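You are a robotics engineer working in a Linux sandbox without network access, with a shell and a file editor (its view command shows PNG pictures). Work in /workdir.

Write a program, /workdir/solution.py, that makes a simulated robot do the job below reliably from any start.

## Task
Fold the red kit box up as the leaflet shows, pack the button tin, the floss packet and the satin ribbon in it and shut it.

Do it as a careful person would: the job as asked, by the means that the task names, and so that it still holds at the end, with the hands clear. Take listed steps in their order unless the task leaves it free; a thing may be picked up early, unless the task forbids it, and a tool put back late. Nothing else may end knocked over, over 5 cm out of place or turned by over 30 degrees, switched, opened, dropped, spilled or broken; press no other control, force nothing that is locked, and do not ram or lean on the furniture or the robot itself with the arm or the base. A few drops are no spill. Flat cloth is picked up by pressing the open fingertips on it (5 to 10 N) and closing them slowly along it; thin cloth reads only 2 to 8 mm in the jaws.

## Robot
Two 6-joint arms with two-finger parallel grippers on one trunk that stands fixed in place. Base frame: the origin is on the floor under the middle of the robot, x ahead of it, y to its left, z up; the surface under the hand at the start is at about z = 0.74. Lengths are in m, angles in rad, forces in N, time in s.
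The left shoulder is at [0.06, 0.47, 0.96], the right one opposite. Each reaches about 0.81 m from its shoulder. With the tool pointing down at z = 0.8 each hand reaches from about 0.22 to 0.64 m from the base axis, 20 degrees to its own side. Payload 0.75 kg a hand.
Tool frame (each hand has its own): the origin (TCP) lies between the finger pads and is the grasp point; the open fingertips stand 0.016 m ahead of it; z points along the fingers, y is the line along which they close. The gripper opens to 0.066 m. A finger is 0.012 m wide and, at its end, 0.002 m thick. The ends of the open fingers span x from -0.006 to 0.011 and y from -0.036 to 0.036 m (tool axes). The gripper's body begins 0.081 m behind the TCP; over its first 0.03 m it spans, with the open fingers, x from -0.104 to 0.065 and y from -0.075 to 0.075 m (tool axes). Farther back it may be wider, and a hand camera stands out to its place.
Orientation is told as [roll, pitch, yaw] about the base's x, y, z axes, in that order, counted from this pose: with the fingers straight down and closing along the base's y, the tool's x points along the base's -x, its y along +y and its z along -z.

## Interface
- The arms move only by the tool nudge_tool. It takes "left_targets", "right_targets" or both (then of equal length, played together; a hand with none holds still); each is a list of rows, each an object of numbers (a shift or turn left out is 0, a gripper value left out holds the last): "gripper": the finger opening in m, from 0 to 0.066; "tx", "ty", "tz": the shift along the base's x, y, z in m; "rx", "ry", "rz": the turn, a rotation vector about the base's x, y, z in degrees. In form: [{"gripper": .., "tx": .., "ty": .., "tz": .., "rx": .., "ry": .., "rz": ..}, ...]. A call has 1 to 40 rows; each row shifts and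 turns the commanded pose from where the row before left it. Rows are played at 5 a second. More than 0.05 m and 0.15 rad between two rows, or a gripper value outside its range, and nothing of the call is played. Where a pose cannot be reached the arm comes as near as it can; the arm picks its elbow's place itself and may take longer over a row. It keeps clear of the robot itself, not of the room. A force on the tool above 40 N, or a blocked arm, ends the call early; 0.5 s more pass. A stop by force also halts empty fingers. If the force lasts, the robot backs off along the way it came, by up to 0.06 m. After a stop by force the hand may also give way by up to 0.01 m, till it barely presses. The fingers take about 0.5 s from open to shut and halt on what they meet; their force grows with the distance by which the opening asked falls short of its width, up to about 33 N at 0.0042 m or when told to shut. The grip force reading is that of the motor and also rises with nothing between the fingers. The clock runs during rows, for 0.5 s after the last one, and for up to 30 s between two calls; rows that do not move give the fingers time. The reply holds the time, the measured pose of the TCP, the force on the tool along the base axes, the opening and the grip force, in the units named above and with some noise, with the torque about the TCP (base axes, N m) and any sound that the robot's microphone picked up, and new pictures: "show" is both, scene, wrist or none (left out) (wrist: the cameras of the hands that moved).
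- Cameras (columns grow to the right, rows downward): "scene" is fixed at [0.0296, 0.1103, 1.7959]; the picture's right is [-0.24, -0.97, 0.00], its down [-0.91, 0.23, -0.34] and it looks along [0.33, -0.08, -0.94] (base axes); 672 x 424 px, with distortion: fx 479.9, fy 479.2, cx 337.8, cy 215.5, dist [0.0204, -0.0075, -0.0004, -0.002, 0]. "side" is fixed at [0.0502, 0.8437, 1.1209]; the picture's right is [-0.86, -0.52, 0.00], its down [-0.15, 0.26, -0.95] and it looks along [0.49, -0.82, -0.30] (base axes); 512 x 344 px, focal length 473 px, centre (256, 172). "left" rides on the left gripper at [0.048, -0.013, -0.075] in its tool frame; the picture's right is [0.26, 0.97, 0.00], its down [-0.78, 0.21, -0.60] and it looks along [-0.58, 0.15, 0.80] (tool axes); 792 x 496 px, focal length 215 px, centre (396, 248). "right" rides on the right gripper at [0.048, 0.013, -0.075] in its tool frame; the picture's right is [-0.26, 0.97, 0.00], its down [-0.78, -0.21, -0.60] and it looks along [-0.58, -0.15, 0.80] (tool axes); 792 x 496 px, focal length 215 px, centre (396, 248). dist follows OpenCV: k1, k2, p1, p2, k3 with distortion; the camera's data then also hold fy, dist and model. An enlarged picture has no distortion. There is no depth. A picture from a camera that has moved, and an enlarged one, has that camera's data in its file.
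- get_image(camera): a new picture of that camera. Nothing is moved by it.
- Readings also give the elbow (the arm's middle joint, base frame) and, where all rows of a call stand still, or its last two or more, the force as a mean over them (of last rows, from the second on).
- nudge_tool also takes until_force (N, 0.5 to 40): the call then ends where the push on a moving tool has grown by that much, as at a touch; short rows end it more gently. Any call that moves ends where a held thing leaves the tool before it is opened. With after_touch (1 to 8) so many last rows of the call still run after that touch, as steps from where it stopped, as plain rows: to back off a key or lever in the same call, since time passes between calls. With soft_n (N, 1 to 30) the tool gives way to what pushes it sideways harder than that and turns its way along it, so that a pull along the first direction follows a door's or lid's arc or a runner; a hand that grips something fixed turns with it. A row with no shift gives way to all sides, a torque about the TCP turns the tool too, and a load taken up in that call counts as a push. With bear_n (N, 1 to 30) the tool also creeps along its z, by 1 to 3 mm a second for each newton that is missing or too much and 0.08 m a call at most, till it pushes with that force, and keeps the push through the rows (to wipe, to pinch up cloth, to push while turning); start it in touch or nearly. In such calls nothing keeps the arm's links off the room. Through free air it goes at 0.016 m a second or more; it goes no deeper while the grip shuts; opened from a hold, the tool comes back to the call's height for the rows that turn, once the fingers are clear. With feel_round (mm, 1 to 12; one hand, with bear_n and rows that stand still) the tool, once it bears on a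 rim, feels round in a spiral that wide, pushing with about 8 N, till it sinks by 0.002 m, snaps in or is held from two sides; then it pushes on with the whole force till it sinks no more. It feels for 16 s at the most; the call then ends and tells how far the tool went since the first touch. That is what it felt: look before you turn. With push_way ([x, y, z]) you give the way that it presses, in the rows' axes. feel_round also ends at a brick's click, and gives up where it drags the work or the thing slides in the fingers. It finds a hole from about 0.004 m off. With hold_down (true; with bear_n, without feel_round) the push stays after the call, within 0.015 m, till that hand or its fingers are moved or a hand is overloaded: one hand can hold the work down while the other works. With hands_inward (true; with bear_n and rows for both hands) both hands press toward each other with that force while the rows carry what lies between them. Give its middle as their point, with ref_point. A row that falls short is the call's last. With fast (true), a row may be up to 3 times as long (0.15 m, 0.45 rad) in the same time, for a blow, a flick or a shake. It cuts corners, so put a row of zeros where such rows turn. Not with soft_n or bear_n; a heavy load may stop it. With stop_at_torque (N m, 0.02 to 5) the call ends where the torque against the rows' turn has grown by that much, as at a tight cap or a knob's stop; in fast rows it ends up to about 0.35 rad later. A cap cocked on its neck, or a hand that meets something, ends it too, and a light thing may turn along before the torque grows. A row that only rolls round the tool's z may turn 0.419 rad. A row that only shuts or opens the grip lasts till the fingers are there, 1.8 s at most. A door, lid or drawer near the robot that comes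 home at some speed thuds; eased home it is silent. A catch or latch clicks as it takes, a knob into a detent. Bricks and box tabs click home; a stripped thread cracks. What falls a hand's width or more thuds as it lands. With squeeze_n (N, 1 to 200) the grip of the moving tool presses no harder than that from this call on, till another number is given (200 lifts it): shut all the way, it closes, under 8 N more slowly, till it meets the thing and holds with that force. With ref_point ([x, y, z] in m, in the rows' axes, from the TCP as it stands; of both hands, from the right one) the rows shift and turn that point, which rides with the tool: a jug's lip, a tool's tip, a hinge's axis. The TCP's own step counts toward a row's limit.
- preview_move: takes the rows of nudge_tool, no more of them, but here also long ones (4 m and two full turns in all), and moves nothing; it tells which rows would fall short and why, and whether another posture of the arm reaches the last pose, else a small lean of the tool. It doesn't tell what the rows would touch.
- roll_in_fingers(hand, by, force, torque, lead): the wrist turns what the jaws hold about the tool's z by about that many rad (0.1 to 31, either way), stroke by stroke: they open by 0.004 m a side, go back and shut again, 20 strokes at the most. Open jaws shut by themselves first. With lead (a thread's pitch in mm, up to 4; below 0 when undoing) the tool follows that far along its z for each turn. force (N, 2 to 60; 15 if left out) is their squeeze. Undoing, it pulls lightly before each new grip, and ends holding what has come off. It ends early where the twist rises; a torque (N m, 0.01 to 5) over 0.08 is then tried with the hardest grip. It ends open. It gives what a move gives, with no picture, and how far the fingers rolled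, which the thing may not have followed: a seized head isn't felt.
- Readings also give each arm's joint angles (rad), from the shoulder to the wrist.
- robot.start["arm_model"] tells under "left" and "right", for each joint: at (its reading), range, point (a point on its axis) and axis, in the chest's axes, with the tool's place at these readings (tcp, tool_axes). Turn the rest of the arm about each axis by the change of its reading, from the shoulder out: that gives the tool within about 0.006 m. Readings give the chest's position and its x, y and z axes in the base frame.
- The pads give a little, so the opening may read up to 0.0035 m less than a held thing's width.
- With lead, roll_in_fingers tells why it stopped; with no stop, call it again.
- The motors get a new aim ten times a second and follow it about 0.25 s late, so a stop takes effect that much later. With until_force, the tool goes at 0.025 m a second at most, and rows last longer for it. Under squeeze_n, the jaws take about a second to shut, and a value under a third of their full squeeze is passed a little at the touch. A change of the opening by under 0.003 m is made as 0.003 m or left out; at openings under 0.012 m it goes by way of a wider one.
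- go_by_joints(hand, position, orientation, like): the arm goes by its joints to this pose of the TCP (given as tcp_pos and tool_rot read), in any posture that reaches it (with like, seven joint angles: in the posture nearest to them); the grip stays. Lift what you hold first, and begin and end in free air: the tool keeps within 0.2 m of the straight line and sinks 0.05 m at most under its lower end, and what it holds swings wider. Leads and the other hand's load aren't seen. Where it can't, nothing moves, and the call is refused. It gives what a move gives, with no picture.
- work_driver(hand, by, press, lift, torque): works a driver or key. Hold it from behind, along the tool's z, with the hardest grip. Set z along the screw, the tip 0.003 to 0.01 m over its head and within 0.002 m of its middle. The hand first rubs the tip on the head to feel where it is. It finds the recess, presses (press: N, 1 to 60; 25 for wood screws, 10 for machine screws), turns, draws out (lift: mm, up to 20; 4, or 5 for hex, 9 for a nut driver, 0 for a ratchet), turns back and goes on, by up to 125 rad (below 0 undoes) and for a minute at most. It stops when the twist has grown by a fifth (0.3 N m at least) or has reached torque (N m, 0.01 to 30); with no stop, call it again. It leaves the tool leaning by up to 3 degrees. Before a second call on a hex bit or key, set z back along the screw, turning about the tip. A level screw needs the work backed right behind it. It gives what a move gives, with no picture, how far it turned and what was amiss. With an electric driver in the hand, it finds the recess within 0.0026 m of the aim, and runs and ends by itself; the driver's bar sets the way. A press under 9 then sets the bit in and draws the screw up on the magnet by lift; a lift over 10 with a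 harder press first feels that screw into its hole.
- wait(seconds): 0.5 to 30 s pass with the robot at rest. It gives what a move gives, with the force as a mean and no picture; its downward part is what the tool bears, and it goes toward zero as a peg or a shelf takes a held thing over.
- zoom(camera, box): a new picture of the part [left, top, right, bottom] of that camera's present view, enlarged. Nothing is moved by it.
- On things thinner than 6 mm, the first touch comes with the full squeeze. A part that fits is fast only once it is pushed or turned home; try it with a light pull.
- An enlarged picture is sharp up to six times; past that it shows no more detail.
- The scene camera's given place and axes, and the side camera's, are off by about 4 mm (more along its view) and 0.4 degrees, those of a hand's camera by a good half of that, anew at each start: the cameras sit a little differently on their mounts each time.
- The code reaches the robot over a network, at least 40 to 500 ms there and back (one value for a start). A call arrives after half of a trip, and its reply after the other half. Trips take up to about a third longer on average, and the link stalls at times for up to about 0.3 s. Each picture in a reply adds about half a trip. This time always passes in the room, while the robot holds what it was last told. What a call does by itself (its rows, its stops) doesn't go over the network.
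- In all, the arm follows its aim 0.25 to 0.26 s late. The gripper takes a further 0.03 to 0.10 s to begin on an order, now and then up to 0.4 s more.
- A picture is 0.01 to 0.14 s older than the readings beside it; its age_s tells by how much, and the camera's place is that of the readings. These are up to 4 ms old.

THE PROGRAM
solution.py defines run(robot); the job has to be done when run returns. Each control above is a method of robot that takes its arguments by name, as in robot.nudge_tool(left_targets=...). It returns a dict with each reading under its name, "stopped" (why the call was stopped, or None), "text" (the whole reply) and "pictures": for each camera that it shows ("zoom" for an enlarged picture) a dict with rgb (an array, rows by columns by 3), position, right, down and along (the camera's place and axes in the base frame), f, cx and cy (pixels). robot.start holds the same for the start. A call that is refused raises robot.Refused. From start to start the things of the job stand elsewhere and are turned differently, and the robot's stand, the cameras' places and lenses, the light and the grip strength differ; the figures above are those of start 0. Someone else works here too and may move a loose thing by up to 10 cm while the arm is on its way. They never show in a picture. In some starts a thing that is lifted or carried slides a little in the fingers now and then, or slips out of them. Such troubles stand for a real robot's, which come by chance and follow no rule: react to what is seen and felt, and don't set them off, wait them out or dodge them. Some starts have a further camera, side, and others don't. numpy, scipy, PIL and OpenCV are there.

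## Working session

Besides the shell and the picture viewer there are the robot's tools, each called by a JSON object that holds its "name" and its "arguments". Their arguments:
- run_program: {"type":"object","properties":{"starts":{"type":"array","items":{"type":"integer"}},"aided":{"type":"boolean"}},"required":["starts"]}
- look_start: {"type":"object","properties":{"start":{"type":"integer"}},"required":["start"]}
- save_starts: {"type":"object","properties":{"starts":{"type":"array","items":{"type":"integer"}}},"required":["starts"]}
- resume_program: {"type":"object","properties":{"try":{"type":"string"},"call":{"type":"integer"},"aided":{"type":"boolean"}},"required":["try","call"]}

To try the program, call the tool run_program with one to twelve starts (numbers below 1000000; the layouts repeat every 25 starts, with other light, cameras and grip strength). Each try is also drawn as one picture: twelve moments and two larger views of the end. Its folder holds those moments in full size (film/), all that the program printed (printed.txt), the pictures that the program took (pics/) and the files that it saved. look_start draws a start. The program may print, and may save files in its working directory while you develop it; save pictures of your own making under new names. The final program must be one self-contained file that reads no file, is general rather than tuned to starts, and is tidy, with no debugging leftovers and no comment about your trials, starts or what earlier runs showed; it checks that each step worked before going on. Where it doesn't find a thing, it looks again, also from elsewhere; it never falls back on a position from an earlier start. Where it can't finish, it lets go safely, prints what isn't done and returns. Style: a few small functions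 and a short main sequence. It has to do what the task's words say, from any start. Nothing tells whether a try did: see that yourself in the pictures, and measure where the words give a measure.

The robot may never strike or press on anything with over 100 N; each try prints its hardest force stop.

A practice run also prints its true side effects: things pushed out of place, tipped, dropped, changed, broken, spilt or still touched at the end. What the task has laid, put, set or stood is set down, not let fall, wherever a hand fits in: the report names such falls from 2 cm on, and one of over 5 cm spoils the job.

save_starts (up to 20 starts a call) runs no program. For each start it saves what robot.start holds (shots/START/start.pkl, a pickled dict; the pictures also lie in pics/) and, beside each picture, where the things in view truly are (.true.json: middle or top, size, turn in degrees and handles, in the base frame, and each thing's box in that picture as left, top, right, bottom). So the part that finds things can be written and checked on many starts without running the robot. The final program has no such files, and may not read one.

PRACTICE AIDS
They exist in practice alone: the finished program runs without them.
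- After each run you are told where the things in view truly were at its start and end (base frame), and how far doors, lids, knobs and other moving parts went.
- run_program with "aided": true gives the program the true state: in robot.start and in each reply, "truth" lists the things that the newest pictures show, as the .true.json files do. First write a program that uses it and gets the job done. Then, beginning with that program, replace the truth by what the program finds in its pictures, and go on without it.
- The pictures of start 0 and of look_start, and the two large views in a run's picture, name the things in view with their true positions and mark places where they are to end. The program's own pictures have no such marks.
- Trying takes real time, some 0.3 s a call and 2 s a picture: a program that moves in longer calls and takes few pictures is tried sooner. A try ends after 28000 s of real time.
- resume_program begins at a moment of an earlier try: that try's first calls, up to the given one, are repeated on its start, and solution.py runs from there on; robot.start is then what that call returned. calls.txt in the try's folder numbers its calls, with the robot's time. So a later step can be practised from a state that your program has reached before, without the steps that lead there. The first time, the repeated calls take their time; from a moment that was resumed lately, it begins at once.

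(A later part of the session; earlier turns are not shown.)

```bash
cd /workdir; ls runs/078_start91; sed -n 1,5p runs/078_start91/calls.txt | cut -c1-300; sed -n 395,440p runs/078_start91/calls.txt | cut -c1-260; wc -l runs/07[358]_start*/calls.txt | sort -n | tail -40 | awk '{printf "%s:%s ",$2,$1}' | sed 's#runs/##g; s#/calls.txt##g'; cat dev/lift.py | head -50; cat dev/mk.py
```

```text
calls.txt
film
film.png
pics
printed.txt
solution.py
1 2.4 s nudge_tool
2 5.9 s nudge_tool
3 6.0 s get_image
4 10.2 s nudge_tool
5 10.3 s get_image
395 1007.3 s nudge_tool
396 1011.6 s nudge_tool
397 1011.7 s get_image
398 1014.8 s nudge_tool
399 1018.9 s nudge_tool
400 1020.5 s nudge_tool
401 1024.8 s nudge_tool
402 1024.9 s get_image
403 1028.0 s nudge_tool
404 1032.2 s nudge_tool
405 1033.7 s nudge_tool
406 1038.1 s nudge_tool
407 1038.1 s get_image
408 1041.0 s nudge_tool
409 1043.7 s nudge_tool
410 1052.3 s wait
411 1054.2 s nudge_tool
412 1058.8 s nudge_tool
413 1058.9 s get_image
414 1059.4 s get_image
415 1062.9 s nudge_tool
416 1066.6 s nudge_tool
417 1069.9 s nudge_tool
418 1075.8 s nudge_tool
419 1078.2 s nudge_tool
420 1080.9 s nudge_tool
421 1083.7 s nudge_tool
422 1083.8 s get_image
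423 1084.0 s get_image
424 1087.9 s nudge_tool
425 1089.8 s nudge_tool
426 1091.0 s nudge_tool
427 1091.0 s get_image
428 1095.9 s nudge_tool
429 1098.5 s nudge_tool
430 1102.6 s nudge_tool
431 1105.2 s wait
432 1110.0 s nudge_tool
433 1111.1 s nudge_tool
434 1113.3 s nudge_tool
435 1117.4 s nudge_tool
436 1117.5 s get_image
437 1122.8 s nudge_tool
438 1129.5 s nudge_tool
439 1138.1 s wait
440 1143.5 s nudge_tool
073_start99:84 078_start47:153 073_start100:380 075_start94:401 078_start125:403 075_start102:405 073_start107:407 078_start120:412 078_start89:413 073_start121:414 075_start87:414 073_start105:417 078_start130:417 078_start133:420 078_start48:421 075_start92:424 073_start111:425 075_start106:426 075_start90:430 078_start126:431 075_start99:438 075_start98:439 073_start109:441 075_start104:444 073_start110:446 075_start124:447 078_start93:451 073_start101:452 075_start88:452 075_start108:456 078_start149:458 073_start95:459 073_start97:467 078_start91:519 073_start103:532 078_start134:604 total:15202 def trial(job, arm, name, along, length, R, P=10, N=6, settle=2, opening=40, top=10):
    flat, out = Box(job.box.frame), PANELS[name][1]; outward = flat.way(out)
    tip = fingertip(R, opening, outward if opening else None, [-Z, -outward])
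    def at(radius, angle=0, above=0): return pose(flat.folded({name: angle}).spot(name, along, radius, above - CARD / 2) - tip, R)
    if not arm.reaches(at(length + 22, above=12), at(length, 12)): return 'x\n', 0
    job.fly(arm, at(length + 22, above=12), opening)
    arm.send(arm.move(at(length + 6)) + arm.bear(-N * Z - 6 * outward) + arm.move(at(length - 2), speed=15) + arm.bear(-N * Z - (P + 2) * outward) + 2 * [STILL])
    arm.send(arm.bear(-P * outward) + settle * [STILL])
    o = []
    for stage in ((2, 6, 10), (15,), (20,), (25,), (30,), (36,), (42,)):
        rows = []
        for angle in stage:
            arm.load = -P * flat.folded({name: angle / 2}).way(out, name); rows += arm.step(arm.solve(at(length - 2, angle)))
        arm.send(rows); job.picture(arm.name); a = true_box(job)[0].angles[name]; p = arm.tool[:3, 3] + tip
        o.append(f"{a:.0f}(h{p[2] - TABLE:.0f} r{(p - flat.spot(name, along, 0)) @ outward:.0f} F{job.robot.last[arm.name + '_wrist_force'] @ outward:.0f})")
        if a < 3: break
    arm.send(arm.bear(0 * Z) + arm.move(at(length + 10, angle), at(length + 22, 12)))
    job.picture(arm.name); rest = true_box(job)[0].angles[name]
    return ' '.join(o) + f' R{rest:.1f}\n', rest
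V = [(14,22,{}),(14,0,dict(P=15)),(5,10,dict(P=15)),(25,0,dict(P=15)),(35,0,{})]
def script(job):
    steps(job, 'cal')
    for name, place, arm, along, length in (('flap', (430, 150), job.rear, 0, 44.8), ('inner', (391, -25), job.front, 0, 50)):
        bring(job, *place); out = PANELS[name][1]; lat = X if out[1] else -Y
        if name == 'flap': press(job, job.front, (0, -160, CARD / 2), job.box.axes((0, 26), Y), job.box.way(-5 * Y) - 25 * Z)
        elif name == 'inner': hold(job, job.rear, 91, job.box.way(5 * Y), lean=33)
        else: press(job, job.front, (-35, -195, CARD / 2), job.box.axes((0, 22), Y), job.box.way(5 * X) - 25 * Z)
        survey(job, arm, name); o = []
        for a, b, kw in V:
            if name == 'inner' and a < 10: o.append('x'); continue
            try: t, rest = trial(job, arm, name, along, length, job.box.axes((a * out + b * lat)[:2], lat), **kw)
            except Trouble as e: t, rest = 'T\n', 0
            print('RES', name, a, b, kw, t, end='')
            if rest > 4: break
    let_go(job)
"""mk.py script.py [snapname try...]: build solution.py for a dev run"""
import sys,glob,pickle,base64
s=''.join(open(f).read() for f in sorted(glob.glob('/workdir/src/[a-y]_*.py')))+open('/workdir/dev/harness.py').read()
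res=[]
for t in sys.argv[3:]:
    d=glob.glob(f'/workdir/runs/{t}*')[0]; snaps,_,calls=pickle.load(open(d+'/dev.pkl','rb')); n,blob=snaps[sys.argv[2]]
    q=[r['left_joint angles']+r['right_joint angles'] for k,_,_,r in calls if k<=n and 'left_joint angles' in r][-1]
    res.append((q,n,base64.b64encode(blob).decode())); print('resume',d.split('/')[-1],'call',n)
s+=f'RESUME = {res!r}\nFROM = {(sys.argv+[None])[2]!r}\n'+open(sys.argv[1]).read()
compile(s,'solution.py','exec'); open('/workdir/solution.py','w').write(s)
```

```bash
cd /workdir; cat > /tmp/w/lifts.py <<'EOF'
import glob,sys,collections
H=collections.Counter()
for d in sorted(glob.glob('/workdir/runs/'+sys.argv[1]+'_start*')):
    L=[l.split() for l in open(d+'/calls.txt')]; t=[0]+[float(l[1]) for l in L]; dt=[b-a for a,b in zip(t,t[1:])]; n=[l[3] for l in L]
    hits=[k for k in range(4,len(L)) if n[k]=='get_image' and n[k-4:k]==['nudge_tool']*4 and 1.3<dt[k-2]<2.4 and 3.3<dt[k-1]<5.6 and 3.5<dt[k-3]<5.4]
    g=[]
    for k in hits:
        if g and k-g[-1][-1]==5: g[-1].append(k)
        else: g.append([k])
    print(d.split('/')[-1],[len(x) for x in g]); H.update(len(x) for x in g)
print(sorted(H.items()))
EOF
python3 /tmp/w/lifts.py '07[358]'; cat dev/harness.py | head -120; cat dev/all.py
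```

```text
073_start100 [1, 1, 2, 1, 1, 1, 1]
073_start101 [3, 1, 3, 1, 1, 1, 2]
073_start103 [1, 1, 5, 1, 1, 1, 1, 1]
073_start105 [1, 1, 5, 1, 1, 1, 1, 2]
073_start107 [2, 1, 5, 1, 1, 1, 1]
073_start109 [1, 1, 8, 1, 1, 1, 1, 1]
073_start110 [2, 1, 5, 1, 1, 1, 1, 2]
073_start111 [1, 1, 5, 1, 1, 1, 1, 2]
073_start121 [1, 1, 5, 1, 1, 1, 1, 1]
073_start95 [1, 1, 5, 1, 1, 1, 2, 8]
073_start97 [3, 1, 2, 1, 1, 2, 3]
073_start99 []
075_start102 [1, 1, 5, 1, 1, 1, 4]
075_start104 [1, 1, 5, 1, 1, 2, 1]
075_start106 [3, 1, 2, 1, 1, 1, 2, 2]
075_start108 [5, 1, 5, 1, 1, 1, 2, 3]
075_start124 [1, 1, 2, 1, 1, 1, 1, 1]
075_start87 [1, 1, 5, 1, 1, 2, 2]
075_start88 [4, 1, 5, 1, 1, 1, 3, 2]
075_start90 [2, 1, 5, 1, 1, 1, 1]
075_start92 [3, 1, 3, 1, 1, 1, 2, 2]
075_start94 [1, 1, 2, 1, 1, 1, 2]
075_start98 [2, 2, 2, 1, 1, 4, 2]
075_start99 [3, 1, 2, 1, 1, 2, 2]
078_start120 [1, 1, 5, 1, 1, 1, 1]
078_start125 [1, 1, 5, 1, 1, 1, 1]
078_start126 [1, 1, 2, 1, 1, 1, 2]
078_start130 [1, 1, 5, 1, 1, 1, 1, 2]
078_start133 [1, 1, 5, 1, 1, 1, 1, 2]
078_start134 [3, 1, 5, 1, 1, 1, 1, 2]
078_start149 [1, 1, 5, 1, 1, 1, 1, 1]
078_start47 []
078_start48 [1, 1, 5, 1, 1, 1, 1]
078_start89 [1, 1, 2, 1, 1, 1, 1, 2]
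078_start91 [3, 1, 2, 1, 1, 2, 9, 4]
078_start93 [1, 2, 5, 1, 1, 1, 1]
[(1, 174), (2, 41), (3, 12), (4, 4), (5, 22), (8, 2), (9, 1)]

# ======================= DEV HARNESS =======================
import pickle, traceback, base64, inspect, time
np.set_printoptions(precision=1, suppress=True, linewidth=220)
def short_name(n, side):
    n = n[12:]; r, l = ('near', 'far') if side > 0 else ('far', 'near')
    n = n.replace('right', r).replace('left', l).replace('lid wing', 'wing')
    return {'front wall': 'front', 'wall top': 'rim', 'inner wall': 'inner', 'back wall': 'back', 'lid flap': 'flap'}.get(n, n)
class Proxy:
    def __init__(s, robot): s.r = robot; s.start = robot.start; s.Refused = robot.Refused; s.n = 0; s.truth = robot.start.get('truth'); s.last = robot.start; s.snaps = {}; s.looks = []; s.calls = []; s.known = {}
    def __getattr__(s, name):
        def f(**kw):
            r = getattr(s.r, name)(**kw); s.n += 1
            if r.get('pictures'): s.truth = r.get('truth'); s.known.update({t['name']: t for t in s.truth or []})
            if 'clock' in r: s.last = r
            s.calls.append((s.n, name, kw, {k: v for k, v in r.items() if k != 'pictures'}))
            if r.get('heard') or r['stopped']: print(f'  #{s.n} !!', (r['stopped'] or '')[:150], r.get('heard') or '', where())
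            return r
        return f
def where(): return '<'.join([s.function for s in inspect.stack(0)[2:9] if s.function not in ('send', 'go', 'play', 'f', 'look', 'survey', 'persist', 'run', '<lambda>')][:3])
def true_box(job):
    side = job.side; T = job.robot.truth or []; ang = dict(job.box.angles); piv = {}; c = None
    for t in T:
        if t['name'] == 'red kit box': c = t
        elif 'now' in t and t['name'].startswith('red kit box'):
            n = short_name(t['name'], side)
            if n in PANELS: piv[n] = 1000 * np.array(t['pivot'])
    for k, t in job.robot.known.items():
        if 'now' in t and k.startswith('red kit box'): ang[short_name(k, side)] = t['now']
    if 'red kit box inner wall' in job.robot.known: ang['inner'] += ang['rim']
    G = getattr(job, 'G', np.eye(4)); b0 = Box(inv(G) @ job.box.frame, ang)
    def f(x):
        b = shifted(b0, x); e = [x * 1e-3]
        if c: e.append(b.frame[:2, 3] - 1000 * np.array(c['centre'][:2]))
        for n, p in piv.items():
            e.append(np.cross(p - b.spot(n, 0, 0), b.way(np.cross(PANELS[n][1], Z), n)) * (1 if PANELS[n][0] == 'base' or abs(ang[PANELS[n][0]]) < 2 else 0.3))
        return np.concatenate(e)
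    return Box(G @ shifted(b0, least_squares(f, np.zeros(3)).x).frame, ang), c, set(piv)
def abbr(n): return ''.join(w[0] for w in n.split()) if ' ' in n else n
def place_of(b): return f"({b.frame[0,3]:.0f},{b.frame[1,3]:.0f},{b.yaw:.1f})"
def brief(b): return place_of(b) + ' ' + ' '.join(f"{abbr(n)}={a:.0f}" for n, a in b.angles.items() if abs(a) > 1.5)
_look, _agreement, _play, _find_item, _persist, _adjust = look, agreement, play, find_item, persist, adjust
LAST = {}; VERB = [0]
def agreement(view, box):
    LAST.update(view=view, box=box, agree=_agreement(view, box)); return LAST['agree']
def look(job, arm, *creases, doubt=3):
    belief = (job.box.frame, dict(job.box.angles)); LAST.pop('agree', None)
    try: _look(job, arm, *creases, doubt=doubt)
    finally:
        if 'agree' in LAST:
            e = LAST['box']; b, c, seen = true_box(job); d = e.frame[:2, 3] - b.frame[:2, 3]
            job.robot.looks.append(dict(n=job.robot.n, arm=arm.name, camera=LAST['view'].camera, creases=creases, belief=belief, true=(b.frame, dict(b.angles)), seen=seen, doubt=doubt))
            odd = norm(d) > 3 or abs(e.yaw - b.yaw) > 1.2
            print(f'  #{job.robot.n} {"F" if arm is job.front else "L"}', *(f'{abbr(n)} {e.angles[n]:.0f}/{b.angles[n]:.0f}' for n in creases + ('flap',) * ('lid' in creases)), place_of(e) if odd or not creases else '',
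                  f'ERR {d} {e.yaw - b.yaw:.1f}' if odd else '', f"a={LAST['agree']:.2f}" if LAST['agree'] < 0.7 else '', f"tilt {c['tilt']}" if c and c['tilt'] else '')
def adjust(job, shots):
    LAST['cal'] = (len(shots), round(_adjust(job, shots), 1)); return LAST['cal'][1]
def find_item(view, name, *a):
    p = _find_item(view, name, *a); r = JOB.robot; t = r.known.get(name); w = where(); tp = t and carry(getattr(JOB, 'G', np.eye(4)), 1000 * np.array(t['centre']))
    e = p[:2] - tp[:2] if t and p is not None else None
    if not {'clear_table', 'check_contents'} & set(w.split('<')[:2]) and 'contents_show' not in w or (e is not None and norm(e) > 12):
        print(f'  #{r.n} {name.split()[1]}', p if p is None else p.round(), f'err {e}' if e is not None and norm(e) > 2.5 else '', f"true {tp} {t['yaw']} tilt {t['tilt']}" if t and (p is None or t['tilt']) else '', w.replace('sight<', '').split('<')[0])
    return p
def play(plans, **o):
    try: _play(plans, **o)
    finally:
      for self in plans:
        r = self.robot.last; e = self.tool[:3, 3] - self.goal[:3, 3]
        if VERB[0]: print(f"#{self.robot.n} t={r['clock']:.0f} {self.name[0]} {where()} err{e} rot{rotation_between(self.goal, self.tool)} F{np.array(r[self.name+'_wrist_force'])} w={self.opening:.1f}")
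def snap(job, name):
    st = {k: v for k, v in job.__dict__.items() if k not in ('robot', 'arms', 'box')}
    job.robot.snaps[name] = (job.robot.n, pickle.dumps((st, [{k: v for k, v in a.__dict__.items() if k not in ('robot', 'other')} for a in job.arms], job.box.frame, job.box.angles)))
def restore(job, n, blob):
    st, arms, frame, angles = pickle.loads(base64.b64decode(blob)); job.__dict__.update(st); job.box = Box(frame, angles); job.robot.n = n
    for a, d in zip(job.arms, arms): a.__dict__.update(d)
NAMES = 'cal near far ears hem front lock fear near_ear fwing nwing flap back tin floss ribbon shut'.split()
def steps(job, last=None):
    for name, (_, place, step) in list(zip(NAMES, STEPS))[NAMES.index(FROM) + 1 if FROM in NAMES else 0:]:
        if not persist(job, place, step): print('GAVE UP', name); break
        if name == 'cal': job.G = job.box.frame @ inv(true_box(job)[0].frame); print('  cal', LAST['cal'], 'side', job.side, place_of(job.box), 'G', job.box.frame[:2, 3] - carry(inv(job.G), job.box.frame[:3, 3])[:2])
        snap(job, name); print(f'== {name} #{job.robot.n} t={job.robot.last["clock"]:.0f}')
        if name == last: return
    let_go(job); job.scene(); print('END', brief(true_box(job)[0]), f't={job.robot.last["clock"]:.0f}')
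def tip_in_box(job, arm, finger=None):
    T = arm.tool; return carry(inv(job.box.frame), T[:3, 3] + fingertip(T[:3, :3], arm.opening, finger, [-Z])) + [0, 0, CARD / 2]
def force(job, arm): return inv(job.box.frame)[:3, :3] @ job.robot.last[arm.name + '_wrist_force']
def run(robot):
    global JOB
    robot = Proxy(robot); JOB = job = Job(robot)
    try:
        if RESUME: restore(job, *min(RESUME, key=lambda r: norm(np.subtract(r[0], robot.start['left_joint angles'] + robot.start['right_joint angles'])))[1:])
        if RESUME: snap(job, 'resumed')
        script(job)
    except Exception: print(traceback.format_exc())
    pickle.dump((robot.snaps, robot.looks, robot.calls), open('dev.pkl', 'wb'))
    print('\n' * 3000)
def script(job): steps(job)
```

```bash
cd /workdir; for s in 102 103 108 98; do echo "--- $s"; grep -v '^$' runs/077_start$s/printed.txt | sed -n '/== ears/,/== hem/p;/== nwing/,/== flap/p' | cut -c1-70 | tr '\n' ';' | tr -s ' '; echo; done
```

```text
--- 102

--- 103

--- 108

--- 98
```

```bash
cd /workdir; for f in $(grep -l "== hem" runs/0[67]*/printed.txt | tail -14); do echo "--- $f"; grep -v '^$' $f | sed -n '/== ears/,/== hem/p;/== nwing/,/== flap/p' | cut -c1-70 | sed 's/#[0-9]* [FL] //' | tr '\n' ';' | tr -s ' '; echo; done
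```

```text
--- runs/069_start1/printed.txt
== ears #124 t=388; (395,-25,-0.9) ; inner 2/0 ; inner -0/0 ; inner 13/14 ; inner 73/73 ;== hem #154 t=493;== nwing #284 t=921; flap -1/0 ; flap -0/0 ; flap 24/25 ; flap 63/63 ;== flap #306 t=995;
--- runs/069_start11/printed.txt
== ears #135 t=425; (395,-20,-0.3) ; inner 2/0 ; inner 1/0 ; inner 1/0 ; inner 3/1 ; inner 20/17 ; inner 79/75 a=0.70 ;== hem #175 t=566;== nwing #310 t=1022; flap -2/0 ; flap 0/-0 ; flap 4/4 ; flap 36/36 ; flap 63/62 ;== flap #337 t=1112;
--- runs/069_start21/printed.txt
== ears #119 t=341; (393,-23,0.2) ; inner 3/0 ; inner 1/0 ; inner 1/0 ; inner 1/0 ; inner 2/1 ; inner 25/22 ; inner 78/75 ;== hem #164 t=482;== nwing #299 t=893; flap -3/0 ; flap -1/0 ; flap 31/31 ; flap 62/62 ;== flap #321 t=960;
--- runs/069_start24/printed.txt
== ears #140 t=363; (395,-25,-0.3) ; inner 3/0 ; inner 1/0 ; inner 1/0 ; inner 1/0 ; inner 2/1 ; inner 28/24 ; inner 84/75 (395,-21,-0.3) ERR [1.2 3.8] -0.0 ;== hem #185 t=501;== nwing #315 t=882; flap 0/0 ; flap 16/14 ; flap 61/61 ;== flap #332 t=934;
--- runs/069_start3/printed.txt
== ears #133 t=344; (395,-26,-0.7) ; inner 5/0 ; inner 1/0 ; inner 1/0 ; inner 1/0 ; inner 2/1 ; inner 25/23 ; inner 78/75 ;== hem #178 t=479;== nwing #303 t=846; flap -2/0 ; flap 3/4 ; flap 28/30 ; flap 63/64 ;== flap #325 t=910;
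--- runs/069_start5/printed.txt
== ears #114 t=302; (396,26,0.6) ; inner 2/0 ; inner 1/0 ; inner 1/0 ; inner 1/0 ; inner 1/1 ; inner 17/16 ; inner 77/76 ;== hem #159 t=435;== nwing #289 t=805; flap 0/0 ; flap 4/4 ; flap 29/28 ; flap 61/61 ;== flap #311 t=867;
--- runs/069_start7/printed.txt
== ears #122 t=398; (394,-21,-0.7) ; inner 0/0 ; inner 1/0 ; inner 2/2 ; inner 19/18 a=0.70 ; inner 77/73 ;== hem #157 t=518;== nwing #282 t=930; flap 1/0 (432,169,0.2) ERR [ 3.8 -0.1] -0.5 ; flap 2/-0 ; flap 9/8 ; flap 63/63 (432,169,0.3) ERR [4. 0.8] -0.6 ;== flap #304 t=1002;
--- runs/069_start9/printed.txt
== ears #114 t=324; (396,26,1.5) ; inner 4/0 ; inner 2/1 ; inner 26/23 ; inner 77/74 ;== hem #144 t=420;== nwing #274 t=816; flap -0/0 ; flap 4/3 ; flap 30/30 ; flap 63/63 ;== flap #296 t=883;
--- runs/070_start1/printed.txt
== ears #124 t=380; (396,-24,-1.2) ; inner 1/0 ; inner -0/1 ; inner 24/23 ; inner 74/72 ;== hem #154 t=482;== nwing #285 t=904; flap -0/0 ; flap 0/0 ; flap 11/12 ; flap 63/64 ;== flap #307 t=975;
--- runs/070_start22/printed.txt
== ears #143 t=349; (394,22,0.1) ; inner 3/0 ; inner 2/2 ; inner 26/23 ; inner 73/70 ;== hem #173 t=435;== nwing #303 t=793; flap -1/0 ; flap -1/0 ; flap 27/28 ; flap 63/63 ;== flap #325 t=853;
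--- runs/070_start24/printed.txt
== ears #140 t=354; (394,-26,-0.5) ; inner 2/0 ; inner 1/0 ; inner 1/0 ; inner 1/0 ; inner 2/1 ; inner 27/24 ; inner 84/75 (394,-22,-0.4) ERR [0.9 3.8] -0.0 ;== hem #185 t=489;== nwing #315 t=858; flap -1/0 ; flap 15/15 ; flap 62/62 ;== flap #332 t=906;
--- runs/070_start5/printed.txt
== ears #119 t=309; (395,26,1.2) ; inner 1/0 ; inner 0/0 ; inner 1/0 ; inner 1/0 ; inner 1/0 ; inner 14/13 ; inner 78/78 ;== hem #164 t=438;== nwing #294 t=804; flap -0/0 ; flap 13/12 ; flap 61/61 ;== flap #311 t=852;
--- runs/070_start7/printed.txt
== ears #127 t=404; (395,-20,-0.4) ; inner 1/0 ; inner 1/0 ; inner 2/2 ; inner 21/20 ; inner 78/75 ;== hem #162 t=521;== nwing #289 t=924; flap 1/0 (434,169,0.4) ERR [3.9 0.5] -0.4 ; flap 2/0 (433,169,0.5) ERR [3.2 0.6] -0.3 ; flap 11/9 ; flap 63/63 (433,169,0.4) ERR [3.8 0.6] -0.3 ;== flap #311 t=993;
--- runs/070_start9/printed.txt
== ears #114 t=317; (396,25,1.1) ; inner 3/0 ; inner 1/0 ; inner 1/0 ; inner 1/0 ; inner 2/1 ; inner 27/25 ; inner 78/74 ;== hem #159 t=453;== nwing #289 t=842; flap 1/0 ; flap 10/10 ; flap 61/60 ;== flap #306 t=893;
```

```bash
cd /workdir; cat src/[a-y]_*.py > solution.py; cp solution.py dev/solution_079_clean.py; python3 -c "
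import ast,re
s=open('solution.py').read(); t=ast.parse(s); print(len(s.splitlines()),'lines; longest',max(map(len,s.splitlines())))
defs=[n.name for n in ast.walk(t) if isinstance(n,(ast.FunctionDef,ast.ClassDef))]
print('unused',[d for d in set(defs) if len(re.findall(r'\b'+d+r'\b',s))<2])
print([l for l in s.splitlines() if 'print(' in l or 'open(' in l or 'truth' in l or 'pickle' in l])
import solution"; python3 -m pyflakes solution.py 2>&1 | head; sed -n 1,40p solution.py
```

```text
1702 lines; longest 120
unused []
['            print("Trouble:", trouble)', '            print("Not done:", ", ".join(title for title, _, _ in STEPS[number:]))', '        print("The box is folded, packed and shut.")']
python3.13: No module named pyflakes
"""Fold the red kit box, pack the tin, the floss and the ribbon, and shut it.

Lengths are in mm and angles in degrees, except joint angles (rad).
"""
from contextlib import contextmanager, suppress
from functools import partial
from itertools import combinations, product

import cv2
import numpy as np
from scipy.optimize import least_squares
from scipy.spatial.transform import Rotation

TABLE = 740.0
X, Y, Z = np.eye(3)
inv, norm = np.linalg.inv, np.linalg.norm


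class Trouble(Exception):
    """A step did not work."""


class Slip(Trouble):
    """The robot has halted because something left the fingers."""


# ---------------------------------------------------------------- geometry

def unit(v):
    return np.asarray(v, float) / norm(v)


def pose(p=(0, 0, 0), R=np.eye(3)):
    T = np.eye(4)
    T[:3, :3], T[:3, 3] = R, p
    return T


def carry(T, points):
    return np.asarray(points) @ T[:3, :3].T + T[:3, 3]
```

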